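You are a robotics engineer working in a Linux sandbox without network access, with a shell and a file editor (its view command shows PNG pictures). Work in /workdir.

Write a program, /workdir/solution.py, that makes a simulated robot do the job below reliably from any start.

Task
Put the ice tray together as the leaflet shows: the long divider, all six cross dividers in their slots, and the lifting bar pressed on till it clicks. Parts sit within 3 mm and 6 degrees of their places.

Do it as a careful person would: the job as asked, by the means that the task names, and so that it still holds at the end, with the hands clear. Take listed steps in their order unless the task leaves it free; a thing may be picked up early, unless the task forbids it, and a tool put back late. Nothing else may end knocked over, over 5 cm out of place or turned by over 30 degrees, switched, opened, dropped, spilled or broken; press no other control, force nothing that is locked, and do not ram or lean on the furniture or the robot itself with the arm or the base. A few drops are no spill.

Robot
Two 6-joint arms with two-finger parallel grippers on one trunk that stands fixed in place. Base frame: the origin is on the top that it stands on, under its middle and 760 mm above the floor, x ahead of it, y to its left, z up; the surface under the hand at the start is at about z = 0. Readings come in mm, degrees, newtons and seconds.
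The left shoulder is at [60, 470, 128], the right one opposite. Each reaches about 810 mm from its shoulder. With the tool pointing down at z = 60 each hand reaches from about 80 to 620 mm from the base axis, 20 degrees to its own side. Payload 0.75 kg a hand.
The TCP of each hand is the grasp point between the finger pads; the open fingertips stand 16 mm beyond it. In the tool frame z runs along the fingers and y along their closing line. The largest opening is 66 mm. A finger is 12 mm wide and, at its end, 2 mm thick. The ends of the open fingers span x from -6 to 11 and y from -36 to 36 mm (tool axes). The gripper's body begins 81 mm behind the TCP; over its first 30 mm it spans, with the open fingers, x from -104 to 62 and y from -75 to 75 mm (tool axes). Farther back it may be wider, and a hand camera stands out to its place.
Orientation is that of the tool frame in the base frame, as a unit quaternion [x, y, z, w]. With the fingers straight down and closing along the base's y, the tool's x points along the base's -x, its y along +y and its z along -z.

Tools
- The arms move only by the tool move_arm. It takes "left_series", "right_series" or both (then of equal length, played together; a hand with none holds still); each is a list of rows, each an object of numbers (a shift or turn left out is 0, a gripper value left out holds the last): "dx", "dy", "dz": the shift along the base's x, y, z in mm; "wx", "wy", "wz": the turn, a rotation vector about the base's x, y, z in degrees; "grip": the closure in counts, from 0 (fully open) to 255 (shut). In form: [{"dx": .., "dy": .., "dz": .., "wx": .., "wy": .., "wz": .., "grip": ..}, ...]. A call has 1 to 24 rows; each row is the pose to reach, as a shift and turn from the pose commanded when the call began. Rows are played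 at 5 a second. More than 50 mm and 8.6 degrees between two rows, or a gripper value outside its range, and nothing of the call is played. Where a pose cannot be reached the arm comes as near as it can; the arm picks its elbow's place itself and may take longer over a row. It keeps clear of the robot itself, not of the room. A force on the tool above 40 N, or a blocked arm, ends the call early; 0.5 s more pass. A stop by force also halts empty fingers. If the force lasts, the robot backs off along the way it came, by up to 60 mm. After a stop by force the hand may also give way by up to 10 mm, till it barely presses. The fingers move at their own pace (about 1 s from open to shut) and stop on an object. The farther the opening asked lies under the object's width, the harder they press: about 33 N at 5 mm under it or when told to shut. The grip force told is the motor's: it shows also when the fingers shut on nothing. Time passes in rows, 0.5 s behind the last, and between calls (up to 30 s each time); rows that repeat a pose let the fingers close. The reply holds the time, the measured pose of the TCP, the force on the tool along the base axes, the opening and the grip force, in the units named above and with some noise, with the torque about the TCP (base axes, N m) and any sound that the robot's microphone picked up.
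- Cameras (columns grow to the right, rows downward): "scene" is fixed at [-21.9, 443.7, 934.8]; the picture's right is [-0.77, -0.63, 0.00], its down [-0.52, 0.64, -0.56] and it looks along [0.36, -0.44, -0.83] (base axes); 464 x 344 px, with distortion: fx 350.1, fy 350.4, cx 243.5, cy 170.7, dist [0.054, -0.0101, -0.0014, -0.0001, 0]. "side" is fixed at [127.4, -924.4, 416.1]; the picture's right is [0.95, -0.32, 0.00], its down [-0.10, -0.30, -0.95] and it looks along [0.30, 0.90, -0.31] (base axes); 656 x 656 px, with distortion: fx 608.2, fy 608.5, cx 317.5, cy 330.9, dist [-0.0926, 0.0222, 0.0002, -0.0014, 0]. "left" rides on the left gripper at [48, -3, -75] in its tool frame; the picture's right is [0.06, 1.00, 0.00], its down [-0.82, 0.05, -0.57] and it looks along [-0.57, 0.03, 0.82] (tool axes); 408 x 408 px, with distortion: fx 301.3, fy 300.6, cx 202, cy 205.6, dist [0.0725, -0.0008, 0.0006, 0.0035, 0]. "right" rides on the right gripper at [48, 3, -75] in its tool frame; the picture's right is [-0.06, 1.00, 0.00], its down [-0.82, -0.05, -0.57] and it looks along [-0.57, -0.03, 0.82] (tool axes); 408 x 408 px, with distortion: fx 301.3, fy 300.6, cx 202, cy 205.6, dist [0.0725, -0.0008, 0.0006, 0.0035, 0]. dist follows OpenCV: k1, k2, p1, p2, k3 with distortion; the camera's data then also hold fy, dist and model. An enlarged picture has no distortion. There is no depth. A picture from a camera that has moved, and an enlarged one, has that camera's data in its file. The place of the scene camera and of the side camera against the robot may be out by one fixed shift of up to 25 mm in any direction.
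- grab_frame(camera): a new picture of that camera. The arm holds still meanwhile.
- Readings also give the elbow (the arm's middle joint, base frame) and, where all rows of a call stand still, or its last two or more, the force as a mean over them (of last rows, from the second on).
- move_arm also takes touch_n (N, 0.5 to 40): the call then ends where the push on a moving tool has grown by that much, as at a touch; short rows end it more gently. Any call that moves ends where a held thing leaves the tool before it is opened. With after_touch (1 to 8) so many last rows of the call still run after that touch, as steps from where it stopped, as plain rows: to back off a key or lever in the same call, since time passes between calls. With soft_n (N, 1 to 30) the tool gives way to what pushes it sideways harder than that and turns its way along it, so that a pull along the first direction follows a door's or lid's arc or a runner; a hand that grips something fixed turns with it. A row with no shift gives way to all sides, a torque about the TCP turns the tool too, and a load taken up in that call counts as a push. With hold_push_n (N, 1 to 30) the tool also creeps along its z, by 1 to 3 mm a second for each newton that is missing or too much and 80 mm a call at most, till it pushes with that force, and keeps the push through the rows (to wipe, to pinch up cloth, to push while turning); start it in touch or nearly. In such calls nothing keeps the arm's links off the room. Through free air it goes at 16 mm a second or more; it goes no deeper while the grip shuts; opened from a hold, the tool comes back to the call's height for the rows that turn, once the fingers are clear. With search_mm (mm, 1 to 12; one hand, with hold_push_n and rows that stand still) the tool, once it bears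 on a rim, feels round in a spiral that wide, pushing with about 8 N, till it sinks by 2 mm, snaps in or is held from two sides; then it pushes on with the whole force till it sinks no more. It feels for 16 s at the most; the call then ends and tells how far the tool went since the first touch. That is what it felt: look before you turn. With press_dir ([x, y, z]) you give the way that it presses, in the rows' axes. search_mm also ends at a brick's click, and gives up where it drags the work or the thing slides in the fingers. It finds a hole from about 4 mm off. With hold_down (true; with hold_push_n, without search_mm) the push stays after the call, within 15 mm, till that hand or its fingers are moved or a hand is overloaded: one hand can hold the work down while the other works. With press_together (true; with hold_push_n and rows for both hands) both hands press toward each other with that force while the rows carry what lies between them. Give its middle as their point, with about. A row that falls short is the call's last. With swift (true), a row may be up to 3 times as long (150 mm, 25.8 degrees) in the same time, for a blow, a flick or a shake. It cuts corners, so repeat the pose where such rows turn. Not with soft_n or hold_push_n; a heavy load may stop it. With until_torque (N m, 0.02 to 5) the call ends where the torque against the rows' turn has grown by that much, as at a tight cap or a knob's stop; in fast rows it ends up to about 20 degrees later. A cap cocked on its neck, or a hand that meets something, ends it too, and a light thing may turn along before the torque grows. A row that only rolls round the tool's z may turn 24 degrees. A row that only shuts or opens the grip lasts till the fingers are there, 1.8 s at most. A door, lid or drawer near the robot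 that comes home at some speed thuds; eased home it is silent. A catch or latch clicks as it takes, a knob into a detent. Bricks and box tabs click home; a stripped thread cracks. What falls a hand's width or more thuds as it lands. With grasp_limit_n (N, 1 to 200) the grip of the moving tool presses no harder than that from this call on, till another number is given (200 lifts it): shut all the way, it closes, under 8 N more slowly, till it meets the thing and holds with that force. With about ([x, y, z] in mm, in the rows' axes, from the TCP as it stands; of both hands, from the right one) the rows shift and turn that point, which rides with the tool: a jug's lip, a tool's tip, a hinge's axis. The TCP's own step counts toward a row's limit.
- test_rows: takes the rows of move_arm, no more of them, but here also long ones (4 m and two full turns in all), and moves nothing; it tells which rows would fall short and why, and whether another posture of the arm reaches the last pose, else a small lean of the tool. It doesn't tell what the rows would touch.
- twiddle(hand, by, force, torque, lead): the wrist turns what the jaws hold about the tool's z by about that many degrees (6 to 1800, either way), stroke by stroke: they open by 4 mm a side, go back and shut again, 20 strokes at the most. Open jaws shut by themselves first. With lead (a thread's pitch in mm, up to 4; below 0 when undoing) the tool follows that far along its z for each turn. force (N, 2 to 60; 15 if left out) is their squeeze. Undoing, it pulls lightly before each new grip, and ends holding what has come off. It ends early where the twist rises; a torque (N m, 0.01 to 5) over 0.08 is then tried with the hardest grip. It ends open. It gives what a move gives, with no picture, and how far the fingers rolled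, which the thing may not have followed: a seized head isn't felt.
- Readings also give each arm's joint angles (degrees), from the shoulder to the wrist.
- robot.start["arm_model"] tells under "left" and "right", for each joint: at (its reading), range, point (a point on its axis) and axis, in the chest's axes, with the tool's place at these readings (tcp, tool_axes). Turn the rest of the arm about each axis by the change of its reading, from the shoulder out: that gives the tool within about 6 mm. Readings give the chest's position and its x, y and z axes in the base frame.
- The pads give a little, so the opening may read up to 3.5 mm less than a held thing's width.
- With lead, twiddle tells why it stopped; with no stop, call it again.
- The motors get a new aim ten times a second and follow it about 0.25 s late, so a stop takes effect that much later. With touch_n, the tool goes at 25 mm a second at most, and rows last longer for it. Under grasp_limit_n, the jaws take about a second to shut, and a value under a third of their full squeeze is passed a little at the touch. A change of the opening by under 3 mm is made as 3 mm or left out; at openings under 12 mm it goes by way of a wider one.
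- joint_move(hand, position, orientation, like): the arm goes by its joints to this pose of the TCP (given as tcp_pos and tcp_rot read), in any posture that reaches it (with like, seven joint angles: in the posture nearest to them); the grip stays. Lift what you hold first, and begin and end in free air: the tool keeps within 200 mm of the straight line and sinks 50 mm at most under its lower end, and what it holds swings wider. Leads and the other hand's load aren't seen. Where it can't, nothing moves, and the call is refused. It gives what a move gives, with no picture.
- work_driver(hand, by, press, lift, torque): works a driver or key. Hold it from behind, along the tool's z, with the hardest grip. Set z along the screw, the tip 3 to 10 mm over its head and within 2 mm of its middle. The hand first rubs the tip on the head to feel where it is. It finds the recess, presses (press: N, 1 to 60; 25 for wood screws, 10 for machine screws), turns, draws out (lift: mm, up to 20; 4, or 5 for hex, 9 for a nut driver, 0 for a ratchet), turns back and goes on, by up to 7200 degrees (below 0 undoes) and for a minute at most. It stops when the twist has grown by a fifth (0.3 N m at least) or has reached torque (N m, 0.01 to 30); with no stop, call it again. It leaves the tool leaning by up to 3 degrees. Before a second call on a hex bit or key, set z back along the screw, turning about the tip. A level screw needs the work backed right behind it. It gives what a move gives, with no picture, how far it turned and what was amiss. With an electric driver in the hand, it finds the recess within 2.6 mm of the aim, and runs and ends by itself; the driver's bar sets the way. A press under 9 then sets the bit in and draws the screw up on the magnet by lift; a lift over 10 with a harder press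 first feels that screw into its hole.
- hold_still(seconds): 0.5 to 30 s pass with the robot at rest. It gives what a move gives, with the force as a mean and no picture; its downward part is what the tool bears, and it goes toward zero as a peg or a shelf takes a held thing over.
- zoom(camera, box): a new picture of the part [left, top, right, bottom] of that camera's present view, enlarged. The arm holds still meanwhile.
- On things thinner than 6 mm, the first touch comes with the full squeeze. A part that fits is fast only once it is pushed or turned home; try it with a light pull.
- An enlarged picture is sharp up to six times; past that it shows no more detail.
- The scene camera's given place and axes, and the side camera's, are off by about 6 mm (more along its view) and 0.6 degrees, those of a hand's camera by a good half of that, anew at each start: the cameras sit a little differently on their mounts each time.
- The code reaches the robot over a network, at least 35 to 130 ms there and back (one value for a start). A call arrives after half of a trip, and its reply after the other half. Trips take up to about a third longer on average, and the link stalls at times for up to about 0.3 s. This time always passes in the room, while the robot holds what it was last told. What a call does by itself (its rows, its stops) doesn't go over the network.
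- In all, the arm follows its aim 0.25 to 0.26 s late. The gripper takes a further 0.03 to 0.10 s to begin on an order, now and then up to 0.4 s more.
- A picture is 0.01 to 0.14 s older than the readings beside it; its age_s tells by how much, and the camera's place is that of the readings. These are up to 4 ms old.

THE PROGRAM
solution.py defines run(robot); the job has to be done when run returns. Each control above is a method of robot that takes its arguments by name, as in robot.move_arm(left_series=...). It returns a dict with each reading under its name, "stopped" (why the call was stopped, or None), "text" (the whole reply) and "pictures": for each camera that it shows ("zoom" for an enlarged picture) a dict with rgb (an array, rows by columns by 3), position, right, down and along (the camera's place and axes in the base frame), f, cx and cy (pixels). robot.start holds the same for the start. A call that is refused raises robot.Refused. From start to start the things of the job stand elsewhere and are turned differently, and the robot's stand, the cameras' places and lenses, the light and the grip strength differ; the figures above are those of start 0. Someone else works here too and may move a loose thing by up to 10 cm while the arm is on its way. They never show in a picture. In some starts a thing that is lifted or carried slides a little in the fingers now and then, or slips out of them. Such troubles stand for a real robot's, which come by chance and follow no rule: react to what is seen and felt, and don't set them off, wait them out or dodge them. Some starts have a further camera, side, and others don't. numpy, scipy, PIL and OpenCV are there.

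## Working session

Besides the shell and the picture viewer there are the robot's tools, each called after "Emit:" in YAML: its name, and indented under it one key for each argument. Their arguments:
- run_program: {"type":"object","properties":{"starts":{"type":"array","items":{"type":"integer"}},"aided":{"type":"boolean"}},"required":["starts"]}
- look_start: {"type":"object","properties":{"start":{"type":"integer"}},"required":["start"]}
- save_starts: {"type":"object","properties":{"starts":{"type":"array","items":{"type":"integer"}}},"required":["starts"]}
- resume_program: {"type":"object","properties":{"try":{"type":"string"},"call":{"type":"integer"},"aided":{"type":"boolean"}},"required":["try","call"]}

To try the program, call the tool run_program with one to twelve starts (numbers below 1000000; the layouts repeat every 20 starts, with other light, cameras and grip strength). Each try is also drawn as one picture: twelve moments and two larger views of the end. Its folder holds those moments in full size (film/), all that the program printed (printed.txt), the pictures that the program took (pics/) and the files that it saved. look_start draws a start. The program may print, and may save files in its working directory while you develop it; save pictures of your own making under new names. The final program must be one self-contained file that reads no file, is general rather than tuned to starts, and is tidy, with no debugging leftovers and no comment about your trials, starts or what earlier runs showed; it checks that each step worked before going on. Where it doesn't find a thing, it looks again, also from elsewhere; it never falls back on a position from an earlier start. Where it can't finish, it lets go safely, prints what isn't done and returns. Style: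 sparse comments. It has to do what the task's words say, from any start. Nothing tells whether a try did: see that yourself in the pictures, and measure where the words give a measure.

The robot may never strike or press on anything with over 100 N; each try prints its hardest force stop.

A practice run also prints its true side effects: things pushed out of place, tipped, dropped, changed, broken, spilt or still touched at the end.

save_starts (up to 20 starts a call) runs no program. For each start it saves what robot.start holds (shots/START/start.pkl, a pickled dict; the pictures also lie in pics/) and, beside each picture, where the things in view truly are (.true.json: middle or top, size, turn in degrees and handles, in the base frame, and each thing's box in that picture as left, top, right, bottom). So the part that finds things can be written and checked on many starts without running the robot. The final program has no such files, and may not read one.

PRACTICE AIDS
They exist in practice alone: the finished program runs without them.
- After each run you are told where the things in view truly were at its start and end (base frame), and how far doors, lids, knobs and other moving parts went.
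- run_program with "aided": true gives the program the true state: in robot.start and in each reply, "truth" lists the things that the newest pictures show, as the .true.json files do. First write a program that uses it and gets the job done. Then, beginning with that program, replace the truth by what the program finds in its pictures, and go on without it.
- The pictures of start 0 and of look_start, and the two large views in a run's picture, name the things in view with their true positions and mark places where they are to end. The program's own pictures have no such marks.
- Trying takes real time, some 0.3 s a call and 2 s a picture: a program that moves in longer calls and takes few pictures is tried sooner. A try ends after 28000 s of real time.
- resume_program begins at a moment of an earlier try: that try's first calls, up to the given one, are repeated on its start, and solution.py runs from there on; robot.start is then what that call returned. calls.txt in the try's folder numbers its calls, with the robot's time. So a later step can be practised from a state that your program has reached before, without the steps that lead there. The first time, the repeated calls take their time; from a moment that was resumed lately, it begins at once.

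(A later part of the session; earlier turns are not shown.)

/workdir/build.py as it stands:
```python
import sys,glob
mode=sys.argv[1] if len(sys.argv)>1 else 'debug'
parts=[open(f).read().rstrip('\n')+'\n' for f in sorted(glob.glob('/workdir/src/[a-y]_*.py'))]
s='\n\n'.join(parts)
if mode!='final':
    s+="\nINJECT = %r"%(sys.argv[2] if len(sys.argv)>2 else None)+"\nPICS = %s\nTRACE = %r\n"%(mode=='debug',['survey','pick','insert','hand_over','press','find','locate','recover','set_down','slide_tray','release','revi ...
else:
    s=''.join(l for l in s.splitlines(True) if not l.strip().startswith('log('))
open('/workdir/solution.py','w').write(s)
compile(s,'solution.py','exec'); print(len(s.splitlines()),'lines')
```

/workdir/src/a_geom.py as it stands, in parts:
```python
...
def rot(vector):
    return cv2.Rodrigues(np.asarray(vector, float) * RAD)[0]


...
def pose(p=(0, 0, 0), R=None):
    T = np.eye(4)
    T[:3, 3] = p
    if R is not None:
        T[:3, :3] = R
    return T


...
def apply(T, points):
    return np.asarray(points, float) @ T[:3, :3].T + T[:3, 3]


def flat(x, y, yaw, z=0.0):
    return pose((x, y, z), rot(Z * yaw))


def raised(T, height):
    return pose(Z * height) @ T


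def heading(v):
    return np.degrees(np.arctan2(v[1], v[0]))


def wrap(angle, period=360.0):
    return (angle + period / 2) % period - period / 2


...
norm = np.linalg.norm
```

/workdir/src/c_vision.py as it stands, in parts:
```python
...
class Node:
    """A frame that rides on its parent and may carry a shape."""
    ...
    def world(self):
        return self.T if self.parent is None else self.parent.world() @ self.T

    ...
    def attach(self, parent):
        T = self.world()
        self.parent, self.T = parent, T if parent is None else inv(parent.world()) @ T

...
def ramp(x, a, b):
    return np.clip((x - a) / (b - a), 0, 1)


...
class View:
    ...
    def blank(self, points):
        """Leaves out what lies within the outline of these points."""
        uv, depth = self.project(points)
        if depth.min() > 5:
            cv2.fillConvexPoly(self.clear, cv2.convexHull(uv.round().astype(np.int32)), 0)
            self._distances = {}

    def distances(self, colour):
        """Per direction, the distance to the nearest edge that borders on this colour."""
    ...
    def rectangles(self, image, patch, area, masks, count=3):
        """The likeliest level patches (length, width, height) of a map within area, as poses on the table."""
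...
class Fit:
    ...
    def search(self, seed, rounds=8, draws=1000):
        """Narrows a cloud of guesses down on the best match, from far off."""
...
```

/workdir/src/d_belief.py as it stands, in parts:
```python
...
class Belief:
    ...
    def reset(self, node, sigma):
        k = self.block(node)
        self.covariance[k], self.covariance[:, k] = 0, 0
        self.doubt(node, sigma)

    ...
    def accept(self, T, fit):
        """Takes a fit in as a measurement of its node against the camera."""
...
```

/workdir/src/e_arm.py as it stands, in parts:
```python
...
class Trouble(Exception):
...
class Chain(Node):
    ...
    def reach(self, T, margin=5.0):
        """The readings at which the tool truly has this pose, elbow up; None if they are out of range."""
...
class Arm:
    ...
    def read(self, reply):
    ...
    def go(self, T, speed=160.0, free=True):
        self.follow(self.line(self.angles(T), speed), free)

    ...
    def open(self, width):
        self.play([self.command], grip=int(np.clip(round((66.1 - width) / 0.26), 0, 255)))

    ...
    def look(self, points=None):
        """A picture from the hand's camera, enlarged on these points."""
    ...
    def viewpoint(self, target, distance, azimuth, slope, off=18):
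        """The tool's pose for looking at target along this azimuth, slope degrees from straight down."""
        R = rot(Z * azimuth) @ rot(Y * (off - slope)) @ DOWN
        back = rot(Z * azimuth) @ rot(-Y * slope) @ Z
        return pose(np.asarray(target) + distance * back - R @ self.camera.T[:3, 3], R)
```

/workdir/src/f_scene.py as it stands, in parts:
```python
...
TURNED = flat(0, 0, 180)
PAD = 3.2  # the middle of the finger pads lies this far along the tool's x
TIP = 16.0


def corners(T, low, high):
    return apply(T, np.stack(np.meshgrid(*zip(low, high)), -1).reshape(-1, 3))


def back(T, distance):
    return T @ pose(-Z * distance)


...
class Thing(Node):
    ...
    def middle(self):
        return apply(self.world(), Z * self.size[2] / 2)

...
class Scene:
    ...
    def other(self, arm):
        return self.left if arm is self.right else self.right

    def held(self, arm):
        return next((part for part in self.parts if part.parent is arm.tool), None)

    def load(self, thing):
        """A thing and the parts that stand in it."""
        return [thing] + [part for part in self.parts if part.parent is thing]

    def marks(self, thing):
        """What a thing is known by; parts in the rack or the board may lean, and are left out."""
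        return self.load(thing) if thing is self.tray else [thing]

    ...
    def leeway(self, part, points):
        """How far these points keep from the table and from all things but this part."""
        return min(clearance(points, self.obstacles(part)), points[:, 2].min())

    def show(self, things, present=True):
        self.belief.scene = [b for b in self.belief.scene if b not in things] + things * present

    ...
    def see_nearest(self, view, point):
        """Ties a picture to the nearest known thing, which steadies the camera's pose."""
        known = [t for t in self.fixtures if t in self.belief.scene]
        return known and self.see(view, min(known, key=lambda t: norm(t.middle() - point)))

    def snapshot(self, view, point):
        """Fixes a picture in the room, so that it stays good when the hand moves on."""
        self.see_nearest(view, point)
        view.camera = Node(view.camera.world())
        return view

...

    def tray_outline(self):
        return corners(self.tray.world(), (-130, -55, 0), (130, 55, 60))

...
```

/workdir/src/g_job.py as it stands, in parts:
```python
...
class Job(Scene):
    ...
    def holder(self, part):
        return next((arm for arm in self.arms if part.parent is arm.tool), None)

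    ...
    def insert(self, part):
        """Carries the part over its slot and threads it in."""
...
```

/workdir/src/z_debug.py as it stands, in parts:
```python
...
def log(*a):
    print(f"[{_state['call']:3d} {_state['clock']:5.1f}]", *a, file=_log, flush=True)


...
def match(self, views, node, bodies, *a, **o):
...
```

View /tmp/m.png

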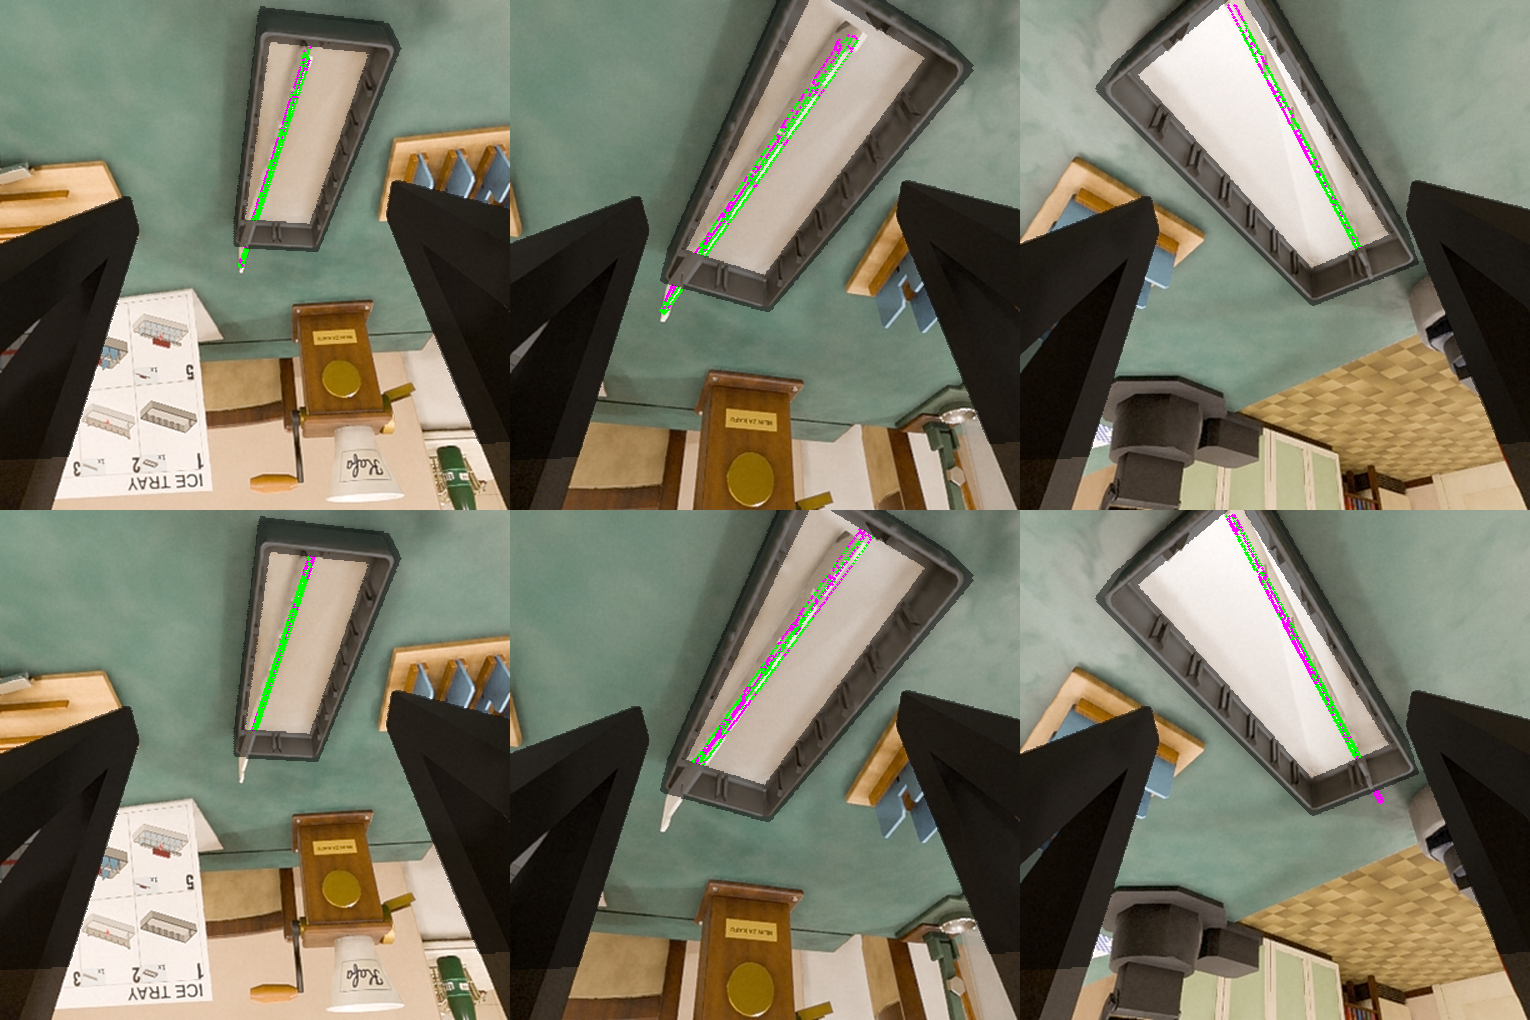

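```bash
cd /workdir && python3 - <<'E'
p='src/f_scene.py'; s=open(p).read()
a=s.index("    def snapshot(self, view, point):"); b=s.index("    def tray_outline(self):")
new='''    def snapshot(self, arm, part, point):
        """A picture of where a part may lie, fixed in the room so that it stays good when the hand moves on."""
        view = arm.look()
        self.see_nearest(view, np.r_[point[:2], 0])
        view.camera = Node(view.camera.world())
        for finger in arm.fingers:
            view.blank(apply(finger.world(), finger.shape.points))
        if part.colour == self.tray.colour:
            for k, (length, rim) in enumerate([(123, 49.6), (51, 121.8)] * 2):
                view.blank(corners(self.tray.world() @ flat(0, 0, 90 * k), (-length, rim - 5, 0), (length, rim + 3, 38)))
        return view

    def overviews(self, first):
        """Brings a free hand over the point first, from two sides, and then over the whole work area."""
        spots = sorted(([290, y] for y in (-300, -150, 0, 150, 300)), key=lambda p: norm(p - first[:2]))
        for point, azimuth in [(first, 0), (first, 40)] + [(spot, 0) for spot in spots]:
            arm, sign = (self.left, -1) if point[1] > 0 else (self.right, 1)
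            arm, sign = (self.other(arm), -sign) if self.held(arm) else (arm, sign)
            for turn, slope in itertools.product((0, 35, 70), (20, 38)):
                place = arm.viewpoint((point[0], point[1], 0), 420, azimuth + turn * sign, slope, 20)
                if arm.tool.reach(place) is not None and self.apart(arm, place):
                    arm.go(place)
                    arm.open(66)
                    yield arm, point
                    break

    def apart(self, arm, place):
        return norm(back(place, 80)[:3, 3] - back(self.other(arm).tool.T, 80)[:3, 3]) > 250

    def area(self, point, reach=190):
        return np.clip(np.add.outer(point[:2], [-reach, reach]), WORK_AREA[:, :1], WORK_AREA[:, 1:]).ravel()

    def find(self, thing, first):
        """Looks for the tray, the rack or the board."""
        belief, last, known = self.belief, thing.T, thing in self.belief.scene
        bodies, found = self.marks(thing) if known else self.load(thing), [(0.0, last)]
        for arm, point in self.overviews(first):
            view, hands = arm.look(), self.left.bodies + self.right.bodies
            for guess in view.rectangles(view.colours[thing.colour], thing.patch, self.area(point), hands):
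                turns = sorted((guess, guess @ TURNED), key=lambda T: -T[:3, 0] @ last[:3, 0])
                for thing.T in turns if thing is self.board and not known else turns[:1]:
                    belief.reset(thing, [7, 7, 0.3, 0.05, 0.05, 3])
                    found.append(belief.match([view], thing, bodies, tries=2) + (thing.T,))
                quality, *best = max(found, key=lambda f: f[0])
                if quality > 0.72:
                    thing.T = best[2]
                    belief.accept(*best[:2])
                    return self.show(self.load(thing))
            thing.T = last
        quality, T, *_ = max(found, key=lambda f: f[0])
        if quality < 0.55:
            raise Trouble(f"the {thing.name} is not to be seen")
        thing.T = flat(T[0, 3], T[1, 3], heading(T[:3, 0]))
        self.show(self.load(thing))

    def patches(self, view, part, point):
        """Where a part may lie, going by its colour; in a tray of the same colour, going by edges."""
        masks = [b for b in self.belief.scene if getattr(b, "colour", part.colour) == part.colour]
        masks += [self.bar] * (part is self.long and self.bar in self.belief.scene)
        searches = [(view.colours[part.colour], part.patch, self.area(point), masks)]
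        if part.colour == self.tray.colour and norm(self.tray.middle()[:2] - point[:2]) < 150:
            edges = np.float32(view.distances(part.colour).min(0) < 5)
            searches.insert(0, (edges, (*part.patch[:2], 25), self.area(self.tray.middle(), 60), []))
        return [raised(T, search[1][2]) for search in searches for T in view.rectangles(*search, 2)]

    def locate(self, part):
        """Looks for a loose part: in its holder, in its slot, or lying anywhere."""
        first = part.middle()
        part.attach(None)
        self.show([part], False)
        slots = [holder.world() @ T for holder, T in [(self.tray, part.place)] + [part.home] * bool(part.home)]
        guesses = [([raised(T, z) for z in (0, 12, 26)], [4, 0.7, 4, 3, 5, 1])
                   for T in slots if norm(T[:2, 3] - first[:2]) < 70]
        patches, found = [], [(0.0, part.T)]
        for arm, point in self.overviews(first):
            view = self.snapshot(arm, part, point)
            for patch in self.patches(view, part, point):
                if all(norm(patch[:2, 3] - p[:2, 3]) > 15 or abs(patch[:2, 0] @ p[:2, 1]) > 0.17 for p in patches):
                    patches.append(patch)
                    guesses.append(([patch @ pose(R=rot(X * roll)) @ pose(-Z * 0.55 * part.size[2])
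                                     for roll in (0, 70, -70, 110, -110)], [6, 7, 7, 10, 8, 3]))
            while guesses and found[-1][0] < 0.7:
                found.append(self.inspect(arm, part, *guesses.pop(0), view))
            if found[-1][0] >= 0.7:
                break
        quality, T = max(found, key=lambda f: f[0])
        if quality < 0.43:
            raise Trouble(f"the {part.name} is not to be seen")
        part.T, part.lost = T, False
        self.belief.reset(part, [2, 2, 2, 3, 1.5, 1])
        self.show([part])

    def inspect(self, arm, part, poses, sigma, overview):
        """Tries these poses of the part on two close pictures; gives the best quality and pose."""
        centre, places, views = apply(poses[0], Z * part.size[2] / 2), {}, [overview]
        for turn in range(0, 360, 15):
            place = arm.viewpoint(centre, 290, heading(poses[0][:3, 0]) + turn, 36, 24)
            q, inside = arm.tool.reach(place), np.all(back(place, 40)[:2, 3] < WORK_AREA[:, 1])
            if q is not None and abs(q[5]) < 135 and q[2] < 140 and inside and self.apart(arm, place):
                places[turn] = place
        askew = 50 if part is self.long else 25
        pair = max(itertools.combinations(places, 2), default=places,
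                   key=lambda p: min(abs(wrap(p[0] - p[1])), 110) - sum(abs(abs(wrap(a, 180)) - askew) for a in p) / 2.5)
        for turn in pair:
            arm.go(places[turn])
            views.append(self.snapshot(arm, part, centre))
        return self.best_pose(part, poses, sigma, views)

    def best_pose(self, part, poses, sigma, views):
        def rated(T, sigma):
            last, part.T = part.T, T
            self.belief.reset(part, sigma)
            quality, T, _ = self.belief.match(views, part, [part], tries=2)
            part.T = last
            return quality - 0.35 * ramp(-self.leeway(part, apply(T, part.shape.points[::5])), 2.5, 5), T

        found = [rated(T, sigma) for T in poses]
        # a part looks much the same upside down, or shifted along its length
        for change in (part.flip, pose(X * part.size[0] / 7), pose(-X * part.size[0] / 7), part.flip):
            quality, T = max(found, key=lambda f: f[0])
            if 0.3 < quality < 0.85:
                found.append(rated(T @ change, [5, 2, 3, 5, 2, 2]))
        log("inspect", [round(float(f[0]), 2) for f in found], *[(T[:3, 3], T[:3, 2] * 10) for _, T in [max(found, key=lambda f: f[0])]])
        return max(found, key=lambda f: f[0])

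'''
s=s[:a]+new+s[b:]
s=s.replace("TIP = 16.0\n","TIP = 16.0\nWORK_AREA = np.array([(90, 470), (-480, 400)])  # in x and y\n")
open(p,'w').write(s)
E
grep -n "look_down\|self.places\|snapshot" src/*.py; python3 build.py nopics drop
```

```text
src/f_scene.py:142:    def snapshot(self, arm, part, point):
src/f_scene.py:217:            view = self.snapshot(arm, part, point)
src/f_scene.py:247:            views.append(self.snapshot(arm, part, centre))
1895 lines
```

Emit:
run_program:
  starts: [54,55,62,63]

```text
start 54: the program ran to its end; ended at 1191 s after 712 calls; force stops 0; side effects: none; picture: runs/026_start54/film.png
truly, at the start (base frame, mm): ice tray middle [334.0, 9.0, 18.0], turned 157.0 degrees; long divider middle [338.0, -310.0, 31.0], turned -90.0 degrees; cross divider middle [298.0, 339.0, 34.0], turned 2.0 degrees; cross divider middle [300.0, 301.0, 34.0], turned 2.0 degrees; cross divider middle [302.0, 263.0, 34.0], turned 2.0 degrees; cross divider middle [303.0, 225.0, 34.0], turned 2.0 degrees; cross divider middle [305.0, 187.0, 34.0], turned 2.0 degrees; cross divider middle [306.0, 149.0, 34.0], turned 2.0 degrees; lifting bar middle [263.0, -359.0, 28.0], turned 102.0 degrees; divider rack middle [302.0, 244.0, 11.0], turned -88.0 degrees; coffee mill crank middle [650.0, -14.0, 237.0], turned to 0.0 degrees (shut 0.0, open 360.0); drying board middle [308.0, -310.0, 11.0], turned -90.0 degrees; ice tray leaflet middle [630.0, -336.0, 133.0], turned -83.0 degrees; nutcracker lever middle [667.0, 412.0, 200.0], turned to 100.0 degrees (shut 0.0, open 100.0)
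truly, at the end (base frame, mm): ice tray middle [338.0, 9.0, 18.0], turned 158.0 degrees; long divider middle [338.0, 9.0, 25.0], turned 158.0 degrees; cross divider middle [259.0, 41.0, 28.0], turned 68.0 degrees; cross divider middle [290.0, 28.0, 28.0], turned 68.0 degrees; cross divider middle [322.0, 16.0, 28.0], turned -112.0 degrees; cross divider middle [354.0, 3.0, 28.0], turned -112.0 degrees; cross divider middle [385.0, -9.0, 28.0], turned 68.0 degrees; cross divider middle [417.0, -22.0, 28.0], turned -112.0 degrees; lifting bar middle [338.0, 9.0, 50.0], turned 158.0 degrees; divider rack middle [303.0, 246.0, 11.0], turned -87.0 degrees; drying board middle [309.0, -310.0, 11.0], turned -89.0 degrees; ice tray leaflet middle [630.0, -336.0, 133.0], turned -83.0 degrees; coffee mill crank middle [650.0, -14.0, 237.0], turned to 0.0 degrees (shut 0.0, open 360.0); crisper box middle [475.0, 556.0, 86.0], turned -90.0 degrees; nutcracker middle [527.0, 412.0, 29.0], turned -90.0 degrees
truly, parts that move: coffee mill crank turns from 0 (shut) to 360 (open) degrees: 0 at the start, 0 to 0 on the way, 0 at the end; nutcracker lever turns from 0 (shut) to 100 (open) degrees: 100 at the start, 100 to 100 on the way, 100 at the end
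Trying again: the right arm was stopped (injected drop).
Trying again: the left arm was stopped (injected drop).
Trying again: the left hand met something.
Trying again: the left arm was stopped (injected drop).
Trying again: the right arm was stopped (injected drop).
The ice tray is assembled.

start 55: the program ran to its end; ended at 1566 s after 784 calls; force stops 0; side effects: none; picture: runs/026_start55/film.png
truly, at the start (base frame, mm): ice tray middle [333.0, -2.0, 18.0], turned -25.0 degrees; long divider middle [335.0, -315.0, 31.0], turned -91.0 degrees; cross divider middle [306.0, 339.0, 34.0], turned 3.0 degrees; cross divider middle [309.0, 302.0, 34.0], turned 3.0 degrees; cross divider middle [311.0, 264.0, 34.0], turned 3.0 degrees; cross divider middle [313.0, 226.0, 34.0], turned 3.0 degrees; cross divider middle [315.0, 188.0, 34.0], turned 3.0 degrees; cross divider middle [317.0, 150.0, 34.0], turned 3.0 degrees; lifting bar middle [275.0, -314.0, 34.0], turned -91.0 degrees; divider rack middle [312.0, 245.0, 11.0], turned -87.0 degrees; drying board middle [305.0, -314.0, 11.0], turned -91.0 degrees; coffee mill crank middle [650.0, -14.0, 237.0], turned to 0.0 degrees (shut 0.0, open 360.0); nutcracker lever middle [667.0, 412.0, 200.0], turned to 100.0 degrees (shut 0.0, open 100.0)
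truly, at the end (base frame, mm): ice tray middle [177.0, 23.0, 18.0], turned -7.0 degrees; long divider middle [176.0, 23.0, 25.0], turned 173.0 degrees; cross divider middle [306.0, 340.0, 34.0], turned 3.0 degrees; cross divider middle [308.0, 302.0, 34.0], turned 3.0 degrees; cross divider middle [311.0, 264.0, 34.0], turned 3.0 degrees; cross divider middle [313.0, 226.0, 34.0], turned 3.0 degrees; cross divider middle [181.0, 131.0, 24.0], turned -156.0 degrees; cross divider middle [200.0, -156.0, 2.0], turned -90.0 degrees; lifting bar middle [275.0, -314.0, 34.0], turned -91.0 degrees; divider rack middle [312.0, 245.0, 11.0], turned -87.0 degrees
truly, parts that move: coffee mill crank turns from 0 (shut) to 360 (open) degrees: 0 at the start, 0 to 0 on the way, 0 at the end; nutcracker lever turns from 0 (shut) to 100 (open) degrees: 100 at the start, 100 to 100 on the way, 100 at the end
Trying again: there is no room to move the tray.
Trying again: the right arm was stopped (injected drop).
Trying again: the left arm was stopped (injected drop).
Trying again: the right arm cannot reach its next pose.
Trying again: the cross divider 2 did not go home.
Trying again: the tray is not where it was.
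Trying again: the cross divider 2 did not go home.
Trying again: the cross divider 2 did not go home.
Trying again: the cross divider 2 did not go home.
Trying again: the tray is not where it was.
Trying again: the right arm fell short.
Could not assemble the tray: it found no way there; nothing moved.
Not done: cross divider 2, cross divider 3, cross divider 4, cross divider 5, cross divider 6, lifting bar.

start 62: the program ran to its end; ended at 1053 s after 645 calls; force stops 0; side effects: none; picture: runs/026_start62/film.png
truly, at the start (base frame, mm): ice tray middle [309.0, -7.0, 18.0], turned -106.0 degrees; long divider middle [338.0, -310.0, 31.0], turned -90.0 degrees; cross divider middle [308.0, 355.0, 34.0], turned 0.0 degrees; cross divider middle [308.0, 317.0, 34.0], turned 0.0 degrees; cross divider middle [308.0, 279.0, 34.0], turned 0.0 degrees; cross divider middle [308.0, 241.0, 34.0], turned 0.0 degrees; cross divider middle [308.0, 203.0, 34.0], turned 0.0 degrees; cross divider middle [308.0, 165.0, 34.0], turned 0.0 degrees; lifting bar middle [226.0, -276.0, 12.0], turned -110.0 degrees; divider rack middle [308.0, 260.0, 11.0], turned -90.0 degrees; coffee mill crank middle [650.0, -14.0, 237.0], turned to 0.0 degrees (shut 0.0, open 360.0); drying board middle [308.0, -310.0, 11.0], turned -90.0 degrees; nutcracker lever middle [667.0, 412.0, 200.0], turned to 100.0 degrees (shut 0.0, open 100.0); nutcracker middle [527.0, 412.0, 29.0], turned -90.0 degrees; crisper box middle [475.0, 556.0, 86.0], turned -90.0 degrees; ice tray leaflet middle [644.0, -319.0, 133.0], turned -84.0 degrees
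truly, at the end (base frame, mm): ice tray middle [296.0, -12.0, 18.0], turned -105.0 degrees; long divider middle [296.0, -12.0, 25.0], turned 75.0 degrees; cross divider middle [318.0, 70.0, 28.0], turned 164.0 degrees; cross divider middle [309.0, 37.0, 28.0], turned 164.0 degrees; cross divider middle [300.0, 4.0, 28.0], turned -15.0 degrees; cross divider middle [291.0, -28.0, 28.0], turned -15.0 degrees; cross divider middle [282.0, -61.0, 28.0], turned -15.0 degrees; cross divider middle [273.0, -94.0, 28.0], turned -15.0 degrees; lifting bar middle [296.0, -12.0, 50.0], turned 75.0 degrees; divider rack middle [310.0, 257.0, 11.0], turned -90.0 degrees; drying board middle [308.0, -310.0, 11.0], turned -90.0 degrees
truly, parts that move: coffee mill crank turns from 0 (shut) to 360 (open) degrees: 0 at the start, 0 to 0 on the way, 0 at the end; nutcracker lever turns from 0 (shut) to 100 (open) degrees: 100 at the start, 100 to 100 on the way, 100 at the end
Trying again: the right arm was stopped (injected drop).
Trying again: the left arm was stopped (injected drop).
Trying again: the left arm was stopped (injected drop).
Trying again: the left arm was stopped (injected drop).
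The ice tray is assembled.

start 63: the program ran to its end; ended at 1250 s after 652 calls; force stops 0; side effects: none; picture: runs/026_start63/film.png
truly, at the start (base frame, mm): ice tray middle [341.0, -41.0, 18.0], turned 3.0 degrees; long divider middle [333.0, -313.0, 31.0], turned -88.0 degrees; cross divider middle [306.0, 335.0, 34.0], turned 2.0 degrees; cross divider middle [307.0, 297.0, 34.0], turned 2.0 degrees; cross divider middle [309.0, 259.0, 34.0], turned 2.0 degrees; cross divider middle [310.0, 222.0, 34.0], turned 2.0 degrees; cross divider middle [311.0, 184.0, 34.0], turned 2.0 degrees; cross divider middle [312.0, 146.0, 34.0], turned 2.0 degrees; lifting bar middle [231.0, -361.0, 12.0], turned 92.0 degrees; divider rack middle [309.0, 240.0, 11.0], turned -88.0 degrees; drying board middle [303.0, -314.0, 11.0], turned -88.0 degrees; coffee mill crank middle [650.0, -14.0, 237.0], turned to 0.0 degrees (shut 0.0, open 360.0); ice tray leaflet middle [646.0, -271.0, 133.0], turned -85.0 degrees; nutcracker lever middle [667.0, 412.0, 200.0], turned to 100.0 degrees (shut 0.0, open 100.0); nutcracker middle [527.0, 412.0, 29.0], turned -90.0 degrees
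truly, at the end (base frame, mm): ice tray middle [250.0, -21.0, 18.0], turned 11.0 degrees; long divider middle [252.0, -32.0, 35.0], turned 20.0 degrees; cross divider middle [174.0, 145.0, 24.0], turned -89.0 degrees; cross divider middle [299.0, -14.0, 43.0], turned 106.0 degrees; cross divider middle [266.0, -23.0, 43.0], turned -76.0 degrees; cross divider middle [234.0, -33.0, 44.0], turned 114.0 degrees; cross divider middle [200.0, -43.0, 44.0], turned -63.0 degrees; cross divider middle [164.0, -48.0, 44.0], turned -64.0 degrees; lifting bar middle [231.0, -361.0, 12.0], turned 92.0 degrees; drying board middle [302.0, -314.0, 11.0], turned -88.0 degrees; divider rack middle [310.0, 242.0, 11.0], turned -88.0 degrees; folded white t-shirt middle [271.0, -370.0, -174.0], turned -89.0 degrees
truly, parts that move: coffee mill crank turns from 0 (shut) to 360 (open) degrees: 0 at the start, 0 to 0 on the way, 0 at the end; nutcracker lever turns from 0 (shut) to 100 (open) degrees: 100 at the start, 100 to 100 on the way, 100 at the end
Trying again: the right arm was stopped (injected drop).
Trying again: the left arm was stopped (injected drop).
Trying again: the left arm was stopped (injected drop).
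Trying again: the tray is not where it was.
Trying again: the tray is not to be seen.
Trying again: the tray is not to be seen.
Trying again: the tray is not to be seen.
Trying again: the tray is not to be seen.
Trying again: the tray is not to be seen.
Trying again: the tray is not to be seen.
Trying again: the tray is not to be seen.
Could not assemble the tray: the tray is not to be seen.
Not done: cross divider 1, lifting bar.
```

```bash
cd /workdir && grep -v '^\[.*\] m[0-9]' runs/026_start63/log.txt | cut -c1-190 | head -70
```

```text
[  0   0.0] plan {'long divider': ('drop', 0.5414570698396993), 'cross divider 1': ('drop', 0.9197936145070974), 'cross divider 4': ('drop', 0.29636471213394167), 'lifting bar': ('drop', 0.5
[  0   0.0] > survey
[  4   1.9] > find board 
[  7   6.0] > find rack 
[ 10  10.0] > find tray 
[ 13  14.9] > locate lifting bar
[ 21  32.9] inspect [0.17, 0.84, 0.28, 0.8, 0.42, 0.42, 0.77, 0.77, 0.42] (array([ 213. , -358.7,    5.6]), array([9.4, 0.8, 3.3]))
[ 23  40.7] > slide_tray 
[ 40  62.9] gap 2.4 3 33.1
[ 41  65.7] behind [-1.6 -0.6  0. ] [ 4.   4.  -0.4]
[ 47  72.0] > pick long divider
[ 47  72.0] grasp (-9.7, 'right', 0, False, array([-3.2,  0. , 33. ])) (-9.4, 'right', 0, False, array([ 3.2,  0. , 33. ]))
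[ 57  85.2] at grasp [-0.1  0.4  0.2 -0.5 -0.   0.2]
[ 59  87.2] gap 1.7 3.0 32.8
[ 62  90.0] in hand [-0.9 -0.2 -0.4 -0.3  0.7 -0.2]
[ 62  90.0] > insert long divider
[ 62  90.0] INJECT drop at [ 289.7 -164.5  131.2]
[ 63  95.1] STOPPED move_arm injected drop
[ 63  95.1] TROUBLE the right arm was stopped (injected drop)
[ 63  95.1] > withdraw
[ 67 101.0] > recover long divider 
[ 68 101.0] > find board 
[ 71 105.9] > locate long divider
[ 78 117.5] inspect [-0.22, 0.12, 0.21, 0.19, 0.14] (array([260.9,   7. ,  27.3]), array([-1.7,  9.8,  0.1]))
[ 82 131.5] inspect [0.02, 0.14, 0.18, 0.16, 0.09] (array([283.5,  12.3,  20.9]), array([-1.6,  9.8,  1.2]))
[ 87 146.6] inspect [0.1, 0.74, 0.54, 0.73, 0.53, 0.54, 0.57, 0.66, 0.54] (array([ 262.2, -118.4,    1.2]), array([ 4.4, -9. , -0.1]))
[ 87 146.6] > pick long divider
[ 87 146.6] grasp (-4.8, 'right', 1, False, array([37.2, 14.5, 17. ])) (-4.2, 'right', 1, False, array([30.8, 14.5, 17. ])) (-3.8, 'right', 2, False, array([71.2, 14.5, 17. ]))
[ 99 172.7] at grasp [ 0.1  0.5  0.4 -0.1 -0.   0. ]
[101 174.9] gap 32.6 34 32.5
[104 177.7] in hand [-0.   0.1  0.  -0.5  0.2  0.1]
[104 177.7] > hand_over long divider
[107 184.6] in hand [ 0.1 -2.8  0.  -0.5 -0.   3.9]
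[119 203.3] at grasp [ 0.2 -0.3  0.4  0.  -0.1  0. ]
[121 205.2] gap 1.7 3.0 33.4
[126 214.5] in hand [-0.5 -0.   4.  -0.1 -0.7 -0.1]
[126 214.5] > insert long divider
[134 224.6] error [-2.1 -0.4 48.5  1.2  0.6 -0.1] [ 1.3 -0.  -2.7  0.1 -0.8 -0.1]
[142 232.1] error [-1.7  0.2 36.2  0.1  0.1  0. ] [ 1.2 -0.  -2.7  0.1 -0.8 -0.1]
[147 237.5] error [-0.6 -0.1 38.1  0.2  0.3  0.2] [ 1.2 -0.  -2.6  0.1 -0.7 -0.1]
[151 246.0] error [-0.6 -0.1 18.3 -0.1  0.1 -0.1] [ 1.2 -0.  -2.9  0.  -0.8 -0.1]
[154 249.1] error [-0.9 -0.1 -0.  -0.4  0.1 -0.1] [ 1.  -0.  -3.  -0.1 -0.9 -0.1]
[154 249.1] > release long divider
[159 255.1] seated (True, array([-0.2, -0.2, -0.1, -0.1,  0.1, -0.1]))
[159 255.1] > pick cross divider 6
[159 255.1] grasp (-9.7, 'left', 0, False, array([-16. ,   0. ,  41.7])) (-9.4, 'left', 0, False, array([16. , -0. , 41.7]))
[174 276.6] at grasp [-0.6 -1.3 -1.3  0.1 -0.   0.1]
[176 278.6] gap 1.7 3.0 32.8
[179 281.4] in hand [-0.4  0.2  0.   0.2  0.2 -0. ]
[179 281.4] > insert cross divider 6
[185 291.4] error [ 5.2 -0.3 55.8  0.  -1.2 -0.2] [ 0.2  0.2 -0.5  0.2 -0.6 -0.1]
[193 299.1] error [-0.6 -0.3 39.4 -0.1  0.3  0.1] [ 0.2  0.2 -0.5  0.2 -0.5 -0.1]
[197 306.9] error [ 0.6  0.1 20.2 -0.1 -0.3  0.1] [ 0.8  0.1 -0.8  0.2 -0.8 -0.1]
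[200 310.0] error [ 0.7 -0.3  0.4 -0.2 -0.5  0. ] [ 1.1  0.1 -1.   0.1 -1.  -0.2]
[200 310.0] > release cross divider 6
[205 316.0] seated (True, array([ 0.7,  0.4, -0.1,  0.6, -1.4, -0.1]))
[205 316.0] > pick cross divider 5
[205 316.0] grasp (-9.7, 'left', 0, False, array([-16. ,   0. ,  41.7])) (-9.4, 'left', 0, False, array([16. , -0. , 41.7]))
[215 331.3] at grasp [ 0.6 -0.8 -0.   0.2 -0.1 -0.1]
[217 333.2] gap 2.0 3.0 33.2
[220 336.1] in hand [-3.1  0.1 -5.7  0.1  5.2  0. ]
[220 336.1] > insert cross divider 5
[224 342.1] error [ 0.3 -0.6 56.2 -0.4  3.5 -0.1] [-4.1 -0.1 -3.8 -0.   8.9 -0.1]
[232 350.0] error [-1.8  0.9 38.6  0.   0.2  0.1] [-4.1 -0.2 -3.9 -0.1  9.  -0.1]
[235 353.2] error [ 0.4  0.5 41.1  0.  -0.3 -0.1] [-4.2 -0.2 -3.8 -0.1  9.  -0.1]
[239 361.4] error [-0.3  0.3 20.2  0.1 -0.3 -0.3] [-3.9 -0.2 -3.9 -0.   8.9 -0.1]
[242 365.1] error [ 0.3  0.8  0.2  0.3 -0.3 -0. ] [-3.9 -0.  -3.8  0.1  8.9 -0.1]
[242 365.1] > release cross divider 5
[247 371.0] seated (True, array([ 0.6,  0.4,  0.2,  0. , -1.2, -0.2]))
[247 371.0] > pick cross divider 4
```

```bash
cd /workdir && grep -v '^\[.*\] m[0-9]' runs/026_start55/log.txt | grep -v "at grasp\|gap \|in hand" | cut -c1-170 | head -130
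```

```text
[  0   0.0] plan {'long divider': ('drop', 0.4351625981162093), 'cross divider 2': ('drop', 0.278039779546542), 'cross divider 5': ('drop', 0.30323938996470207), 'lifting
[  0   0.0] > survey
[  4   1.8] > find board 
[  7   6.2] > find rack 
[ 10   9.8] > find tray 
[ 13  14.7] > locate lifting bar
[ 21  31.9] inspect [0.18, 0.3, 0.37, 0.4, 0.32, 0.37, 0.31, 0.36, 0.37] (array([ 264. , -310.8,   42.5]), array([ 8.4,  0.4, -5.4]))
[ 27  51.4] inspect [0.51, 0.3, 0.31, 0.33, 0.3, 0.2, 0.49, 0.53, 0.2] (array([ 278.8, -313.7,   16.9]), array([-0.2, -0. , 10. ]))
[ 41  81.2] inspect [0.53, 0.44, 0.37, 0.11, 0.36, 0.18, 0.49, 0.46, 0.18] (array([ 279.7, -316.7,   16.6]), array([-0.1, -0.2, 10. ]))
[ 47 102.0] inspect [0.48, 0.36, 0.37, 0.3, 0.31, 0.17, 0.49, 0.59, 0.18] (array([ 280.3, -316.5,   18.1]), array([-0.4, -0.1, 10. ]))
[ 55 122.5] inspect [-0.3, -0.12, 0.09, 0.07, 0.09] (array([ 355.4, -171.7,   21.7]), array([ 0.4, -9.8,  1.7]))
[ 59 133.9] inspect [-0.27, -0.18, -0.25, 0.01, -0.02] (array([347.1, 157.9,  25.1]), array([ 1.6, -8.8, -4.4]))
[ 62 139.9] inspect [0.45, 0.07, 0.35, 0.47, 0.3, 0.12, 0.24, 0.81, 0.44] (array([364.6, -53.6,  40.1]), array([ 2.9,  9.2, -2.7]))
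[ 64 145.6] TROUBLE there is no room to move the tray
[ 64 145.6] > withdraw
[ 65 149.6] > survey
[ 67 149.6] > find board 
[ 70 155.3] > find rack 
[ 73 160.2] > find tray 
[ 76 165.0] > locate lifting bar
[ 84 182.4] inspect [0.65, 0.52, 0.54, 0.44, 0.31, 0.21, 0.58, 0.58, 0.21] (array([ 273.6, -312.8,   15.5]), array([ 0. , -0.2, 10. ]))
[ 90 203.6] inspect [0.53, 0.35, 0.17, 0.39, 0.31, 0.25, 0.48, 0.5, 0.25] (array([ 274. , -313.4,   13.3]), array([-0.4, -0.1, 10. ]))
[104 235.0] inspect [0.53, 0.36, 0.39, 0.36, 0.38, 0.18, 0.49, 0.52, 0.18] (array([ 277.5, -314.7,   15.8]), array([-0.4, -0.1, 10. ]))
[112 258.3] inspect [-0.29, -0.2, 0.06, 0.07, 0.1] (array([ 352.3, -172.4,   21.9]), array([  0.5, -10. ,  -0.4]))
[116 268.4] inspect [-0.14, 0.14, 0.09, 0.16, 0.18] (array([330.5, 165.7,  21.1]), array([-8.7,  4.2, -2.6]))
[119 275.3] inspect [0.18, -0.23, 0.52, 0.06, 0.34, 0.15, 0.61, 0.29, 0.13] (array([278.5,   3.1,  34.2]), array([-4.3, -7.4,  5.1]))
[123 284.1] inspect [-0.33, 0.04, 0.04, 0.04, 0.04] (array([438.2, 309.6,  25. ]), array([ 6. , -6.1, -5.1]))
[126 290.6] inspect [-0.09, 0.54, 0.37, 0.41, 0.4, 0.16, 0.11, 0.01, 0.16] (array([311.2, 135.4,  14.8]), array([8.9, 2.1, 4.1]))
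[130 301.2] inspect [-0.2, 0.06, 0.09, 0.09, 0.11] (array([360.6, 176. ,  22.9]), array([-5.6, -7.7, -3. ]))
[132 307.2] > slide_tray 
[146 325.1] behind [ 1.5 -0.4  0. ] [ 2.3  5.  -2.7]
[152 331.8] > pick long divider
[152 331.8] grasp (-9.7, 'right', 0, False, array([-3.2,  0. , 33. ])) (-9.4, 'right', 0, False, array([ 3.2,  0. , 33. ]))
[169 351.5] > insert long divider
[169 351.5] INJECT drop at [ 303.5 -192.5  128.2]
[170 356.3] STOPPED move_arm injected drop
[170 356.3] TROUBLE the right arm was stopped (injected drop)
[170 356.3] > withdraw
[174 363.3] > recover long divider 
[175 363.3] > find board 
[178 368.1] > locate long divider
[187 386.4] inspect [0.15, 0.44, 0.72, 0.44, 0.74, 0.45, 0.63, 0.66, 0.45] (array([ 304.6, -173. ,   18.6]), array([-7.9, -6.1, -1. ]))
[187 386.4] > pick long divider
[187 386.4] grasp (-4.3, 'right', 1, False, array([ 37.2, -14.5,  17. ])) (-4.2, 'right', 1, False, array([-30.8, -14.5,  17. ])) (-4.1, 'right', 1, False, array([-37.2, 
[204 422.6] > hand_over long divider
[226 454.9] > insert long divider
[234 465.2] error [ 0.3  2.1 55.1  0.1  0.3 -0.7] [ 3.1 -0.  -5.5 -0.4 -2.  -0.1]
[240 470.7] error [ 0.4 -0.3 39.1  0.1 -0.2  0.1] [ 3.1  0.  -5.6 -0.3 -2.  -0.1]
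[244 478.4] error [ 0.1  0.6 16.1  0.2 -0.1 -0. ] [ 3.4  0.1 -5.9 -0.2 -2.1 -0.1]
[247 481.6] error [ 0.6 -0.3 -0.7 -0.  -0.1 -0.1] [ 3.3  0.1 -6.1 -0.2 -2.1 -0. ]
[247 481.6] > release long divider
[252 487.5] seated (True, array([-0. ,  0.2, -0.1,  0.6,  0.2,  0.2]))
[252 487.5] > pick cross divider 1
[252 487.5] grasp (-9.7, 'left', 0, False, array([16. , -0. , 41.7])) (-9.3, 'left', 0, False, array([-16. ,   0. ,  41.7]))
[269 506.9] > insert cross divider 1
[276 518.0] error [-4.3 -0.9 57.8 -0.9  1.3 -0.2] [-0.8  0.2  2.8  0.3  0.7 -0.1]
[281 521.9] error [-0.4  0.7 41.3  0.2  0.3 -0.3] [-1.2  0.1  2.6  0.4  0.9 -0.2]
[285 529.8] error [-0.4  0.  18.7  0.1  0.3  0.2] [-1.9  0.1  2.3  0.4  1.4 -0.2]
[288 533.1] error [-0.1 -0.5  0.4 -0.3 -0.2  0.3] [-1.3  0.1  2.6  0.3  0.8 -0.2]
[288 533.1] > release cross divider 1
[293 538.3] seated (True, array([-0.7, -0.1,  0.2, -0.7,  1.3,  0.1]))
[293 538.3] > pick cross divider 2
[293 538.3] grasp (-9.8, 'left', 0, False, array([16. , -0. , 41.7])) (-9.3, 'left', 0, False, array([-16. ,   0. ,  41.7]))
[309 559.7] > insert cross divider 2
[309 559.7] INJECT drop at [297.5 155.7 142.2]
[310 564.1] STOPPED move_arm injected drop
[310 564.1] TROUBLE the left arm was stopped (injected drop)
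[310 564.1] > withdraw
[314 570.0] > recover cross divider 2 
[315 570.0] > find rack 
[318 574.7] > locate cross divider 2
[325 589.1] inspect [0.09, 0.11, 0.08] (array([317. , 182. ,  23.5]), array([ 0. , -0.6, 10. ]))
[329 600.9] inspect [-0.28, 0.09, 0.12, 0.11, 0.12] (array([371.4, -21.9,   3.8]), array([0.3, 9.5, 3. ]))
[333 616.1] inspect [0.66, 0.31, 0.36, 0.32, 0.45, 0.54, 0.8, 0.61, 0.54] (array([326.2, -13.6,   3.6]), array([-0., -0., 10.]))
[333 616.1] > pick cross divider 2
[333 616.1] grasp (3.5, 'right', 0, False, array([16. , -0. , 41.7])) (3.7, 'left', 0, False, array([16. , -0. , 41.7])) (4.4, 'right', 0, False, array([-16. ,   0. ,  41
[354 654.2] > insert cross divider 2
[358 657.1] error [ -0.4 -34.6  56.7   0.2   0.   -0.5] [ 2.9  0.7  5.9  0.9 -0.3 -0.1]
[362 664.5] error [  0.  -34.   40.3   0.2  -0.   -0.1] [ 3.   0.7  5.8  0.9 -0.4 -0.2]
[365 671.6] error [ -0.5 -33.7  40.8  -0.3  -0.3  -0. ] [ 3.   0.7  5.9  0.8 -0.4 -0.1]
[365 671.6] TROUBLE the right arm cannot reach its next pose
[365 671.6] > withdraw
[367 681.6] > recover cross divider 2 
[369 690.1] > find tray 
[383 714.0] > set_down cross divider 2
[387 727.9] > slide_tray 
[404 755.8] behind [-0.7 -0.9  0. ] [ 2.9 -5.6 -2.7]
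[411 769.6] > find tray 
[425 791.6] > find rack 
[428 796.8] > locate cross divider 2
[436 816.8] inspect [0.43, -0.03, 0.36, 0.1, 0.02, 0.3, 0.43, 0.43, 0.3] (array([ 177.9, -128.5,   -4.1]), array([ 0.1, -0.3, 10. ]))
[441 837.3] inspect [0.14, 0.05, -0.18, 0.05, -0.1] (array([ 173.7, -139.3,  -11.8]), array([-0.4,  0.5, 10. ]))
[449 863.6] inspect [0.38, 0.17, -0.04, 0.08, 0.18, 0.31, 0.38, 0.38, 0.31] (array([ 173.7, -127.1,   -4.4]), array([ 0. , -0.4, 10. ]))
[453 884.8] inspect [0.26, 0.14, 0.24, -0.08, 0.13] (array([ 170.8, -128.4,   -4.7]), array([ 0.6, -0.5, 10. ]))
[461 906.0] inspect [-0.32, -0.23, -0.02, 0.03, -0.2] (array([ 350.3, -361.7,   25.3]), array([ 4.3,  8.4, -3.3]))
[465 921.3] inspect [-0.33, 0.03, 0.03, 0.03, 0.03] (array([358.6, -33. ,   9.9]), array([-3.9,  8.9,  2.3]))
[474 946.6] inspect [0.71, 0.3, 0.32, -0.01, -0.0, 0.68, 0.86] (array([ 174.4, -134.2,    1.2]), array([-0. , -0.1, 10. ]))
[474 946.6] > pick cross divider 2
[474 946.6] grasp (-9.9, 'right', 0, False, array([-16. ,   0. ,  41.7])) (-8.4, 'right', 0, False, array([16. , -0. , 41.7]))
[492 978.0] > insert cross divider 2
[496 982.2] error [-3.8 -3.4 57.5 -0.7  0.6  0.1] [ 0.3 -0.4  0.1 -0.5 -1.  -0. ]
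[500 990.0] error [  2.1 -34.   40.   -0.6  -0.2   0.2] [ 1.1 -0.6 -0.4 -0.7 -1.5  0. ]
[503 997.8] error [  0.2 -33.5  41.2  -0.1  -0.    0.1] [ 1.  -0.7 -0.6 -0.8 -1.3 -0. ]
[506 1003.9] error [ -0.3 -34.5  40.2   0.    0.4  -0.2] [ 0.6 -0.8 -0.3 -0.9 -1.   0. ]
[510 1016.2] error [  1.2 -34.7  22.2  -0.4  -1.    0.3] [ 1.2 -0.8 -0.6 -0.9 -1.4  0.1]
[513 1024.4] error [  0.5 -33.7   0.1  -0.   -0.6   0.1] [ 1.  -0.6 -0.4 -0.7 -1.4 -0.1]
[516 1030.6] error [  0.4 -34.2   0.4  -1.4  -0.5  -0.2] [ 0.9 -0.2 -0.3 -0.4 -1.4  0.7]
[516 1030.6] TROUBLE the cross divider 2 did not go home
[516 1030.6] > withdraw
[518 1038.3] > recover cross divider 2 
[520 1044.0] > find tray 
[540 1079.8] > set_down cross divider 2
[544 1094.5] > find rack 
[547 1098.4] > locate cross divider 2
[554 1117.9] inspect [0.87, 0.66, -0.03, 0.02, 0.05] (array([ 179.3, -162.2,    1.2]), array([ 0. ,  0.1, 10. ]))
[554 1117.9] > pick cross divider 2
[554 1117.9] grasp (-9.1, 'right', 0, False, array([-16. ,   0. ,  41.7])) (-8.4, 'right', 0, False, array([16. , -0. , 41.7]))
[570 1145.9] > insert cross divider 2
[574 1150.3] TROUBLE the tray is not where it was
[574 1150.3] > withdraw
[575 1158.3] > recover cross divider 2 
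[577 1164.4] > find tray 
[597 1197.4] > insert cross divider 2
[601 1204.0] error [ 2.9 -2.2 54.9 -0.4 -1.6 -0.8] [ 0.8 -0.3 -1.  -0.4  0.3 -0. ]
[608 1212.3] error [-0.   0.1 40.8 -0.2  0.1  0.1] [ 0.7 -0.5 -0.9 -0.7  0.4 -0.1]
[612 1223.1] error [  1.4 -34.2  20.1  -0.2  -0.7  -0.5] [ 1.6 -0.6 -1.5 -0.7 -0.1 -0. ]
[613 1230.9] FORCE right [15.6  3.6  7.9] [225.4   3.   51.3]
[615 1230.9] error [  0.4 -34.1   4.6  -2.1  -0.9  -0.1] [ 1.6 -0.4 -1.9 -0.9  0.   0.5]
[616 1235.4] FORCE right [17.3  2.7  9.5] [225.2   2.1  47. ]
[618 1235.4] error [  0.4 -34.5   0.2  -2.2  -1.   -0.2] [ 1.6 -0.3 -2.  -0.9 -0.   0.9]
```

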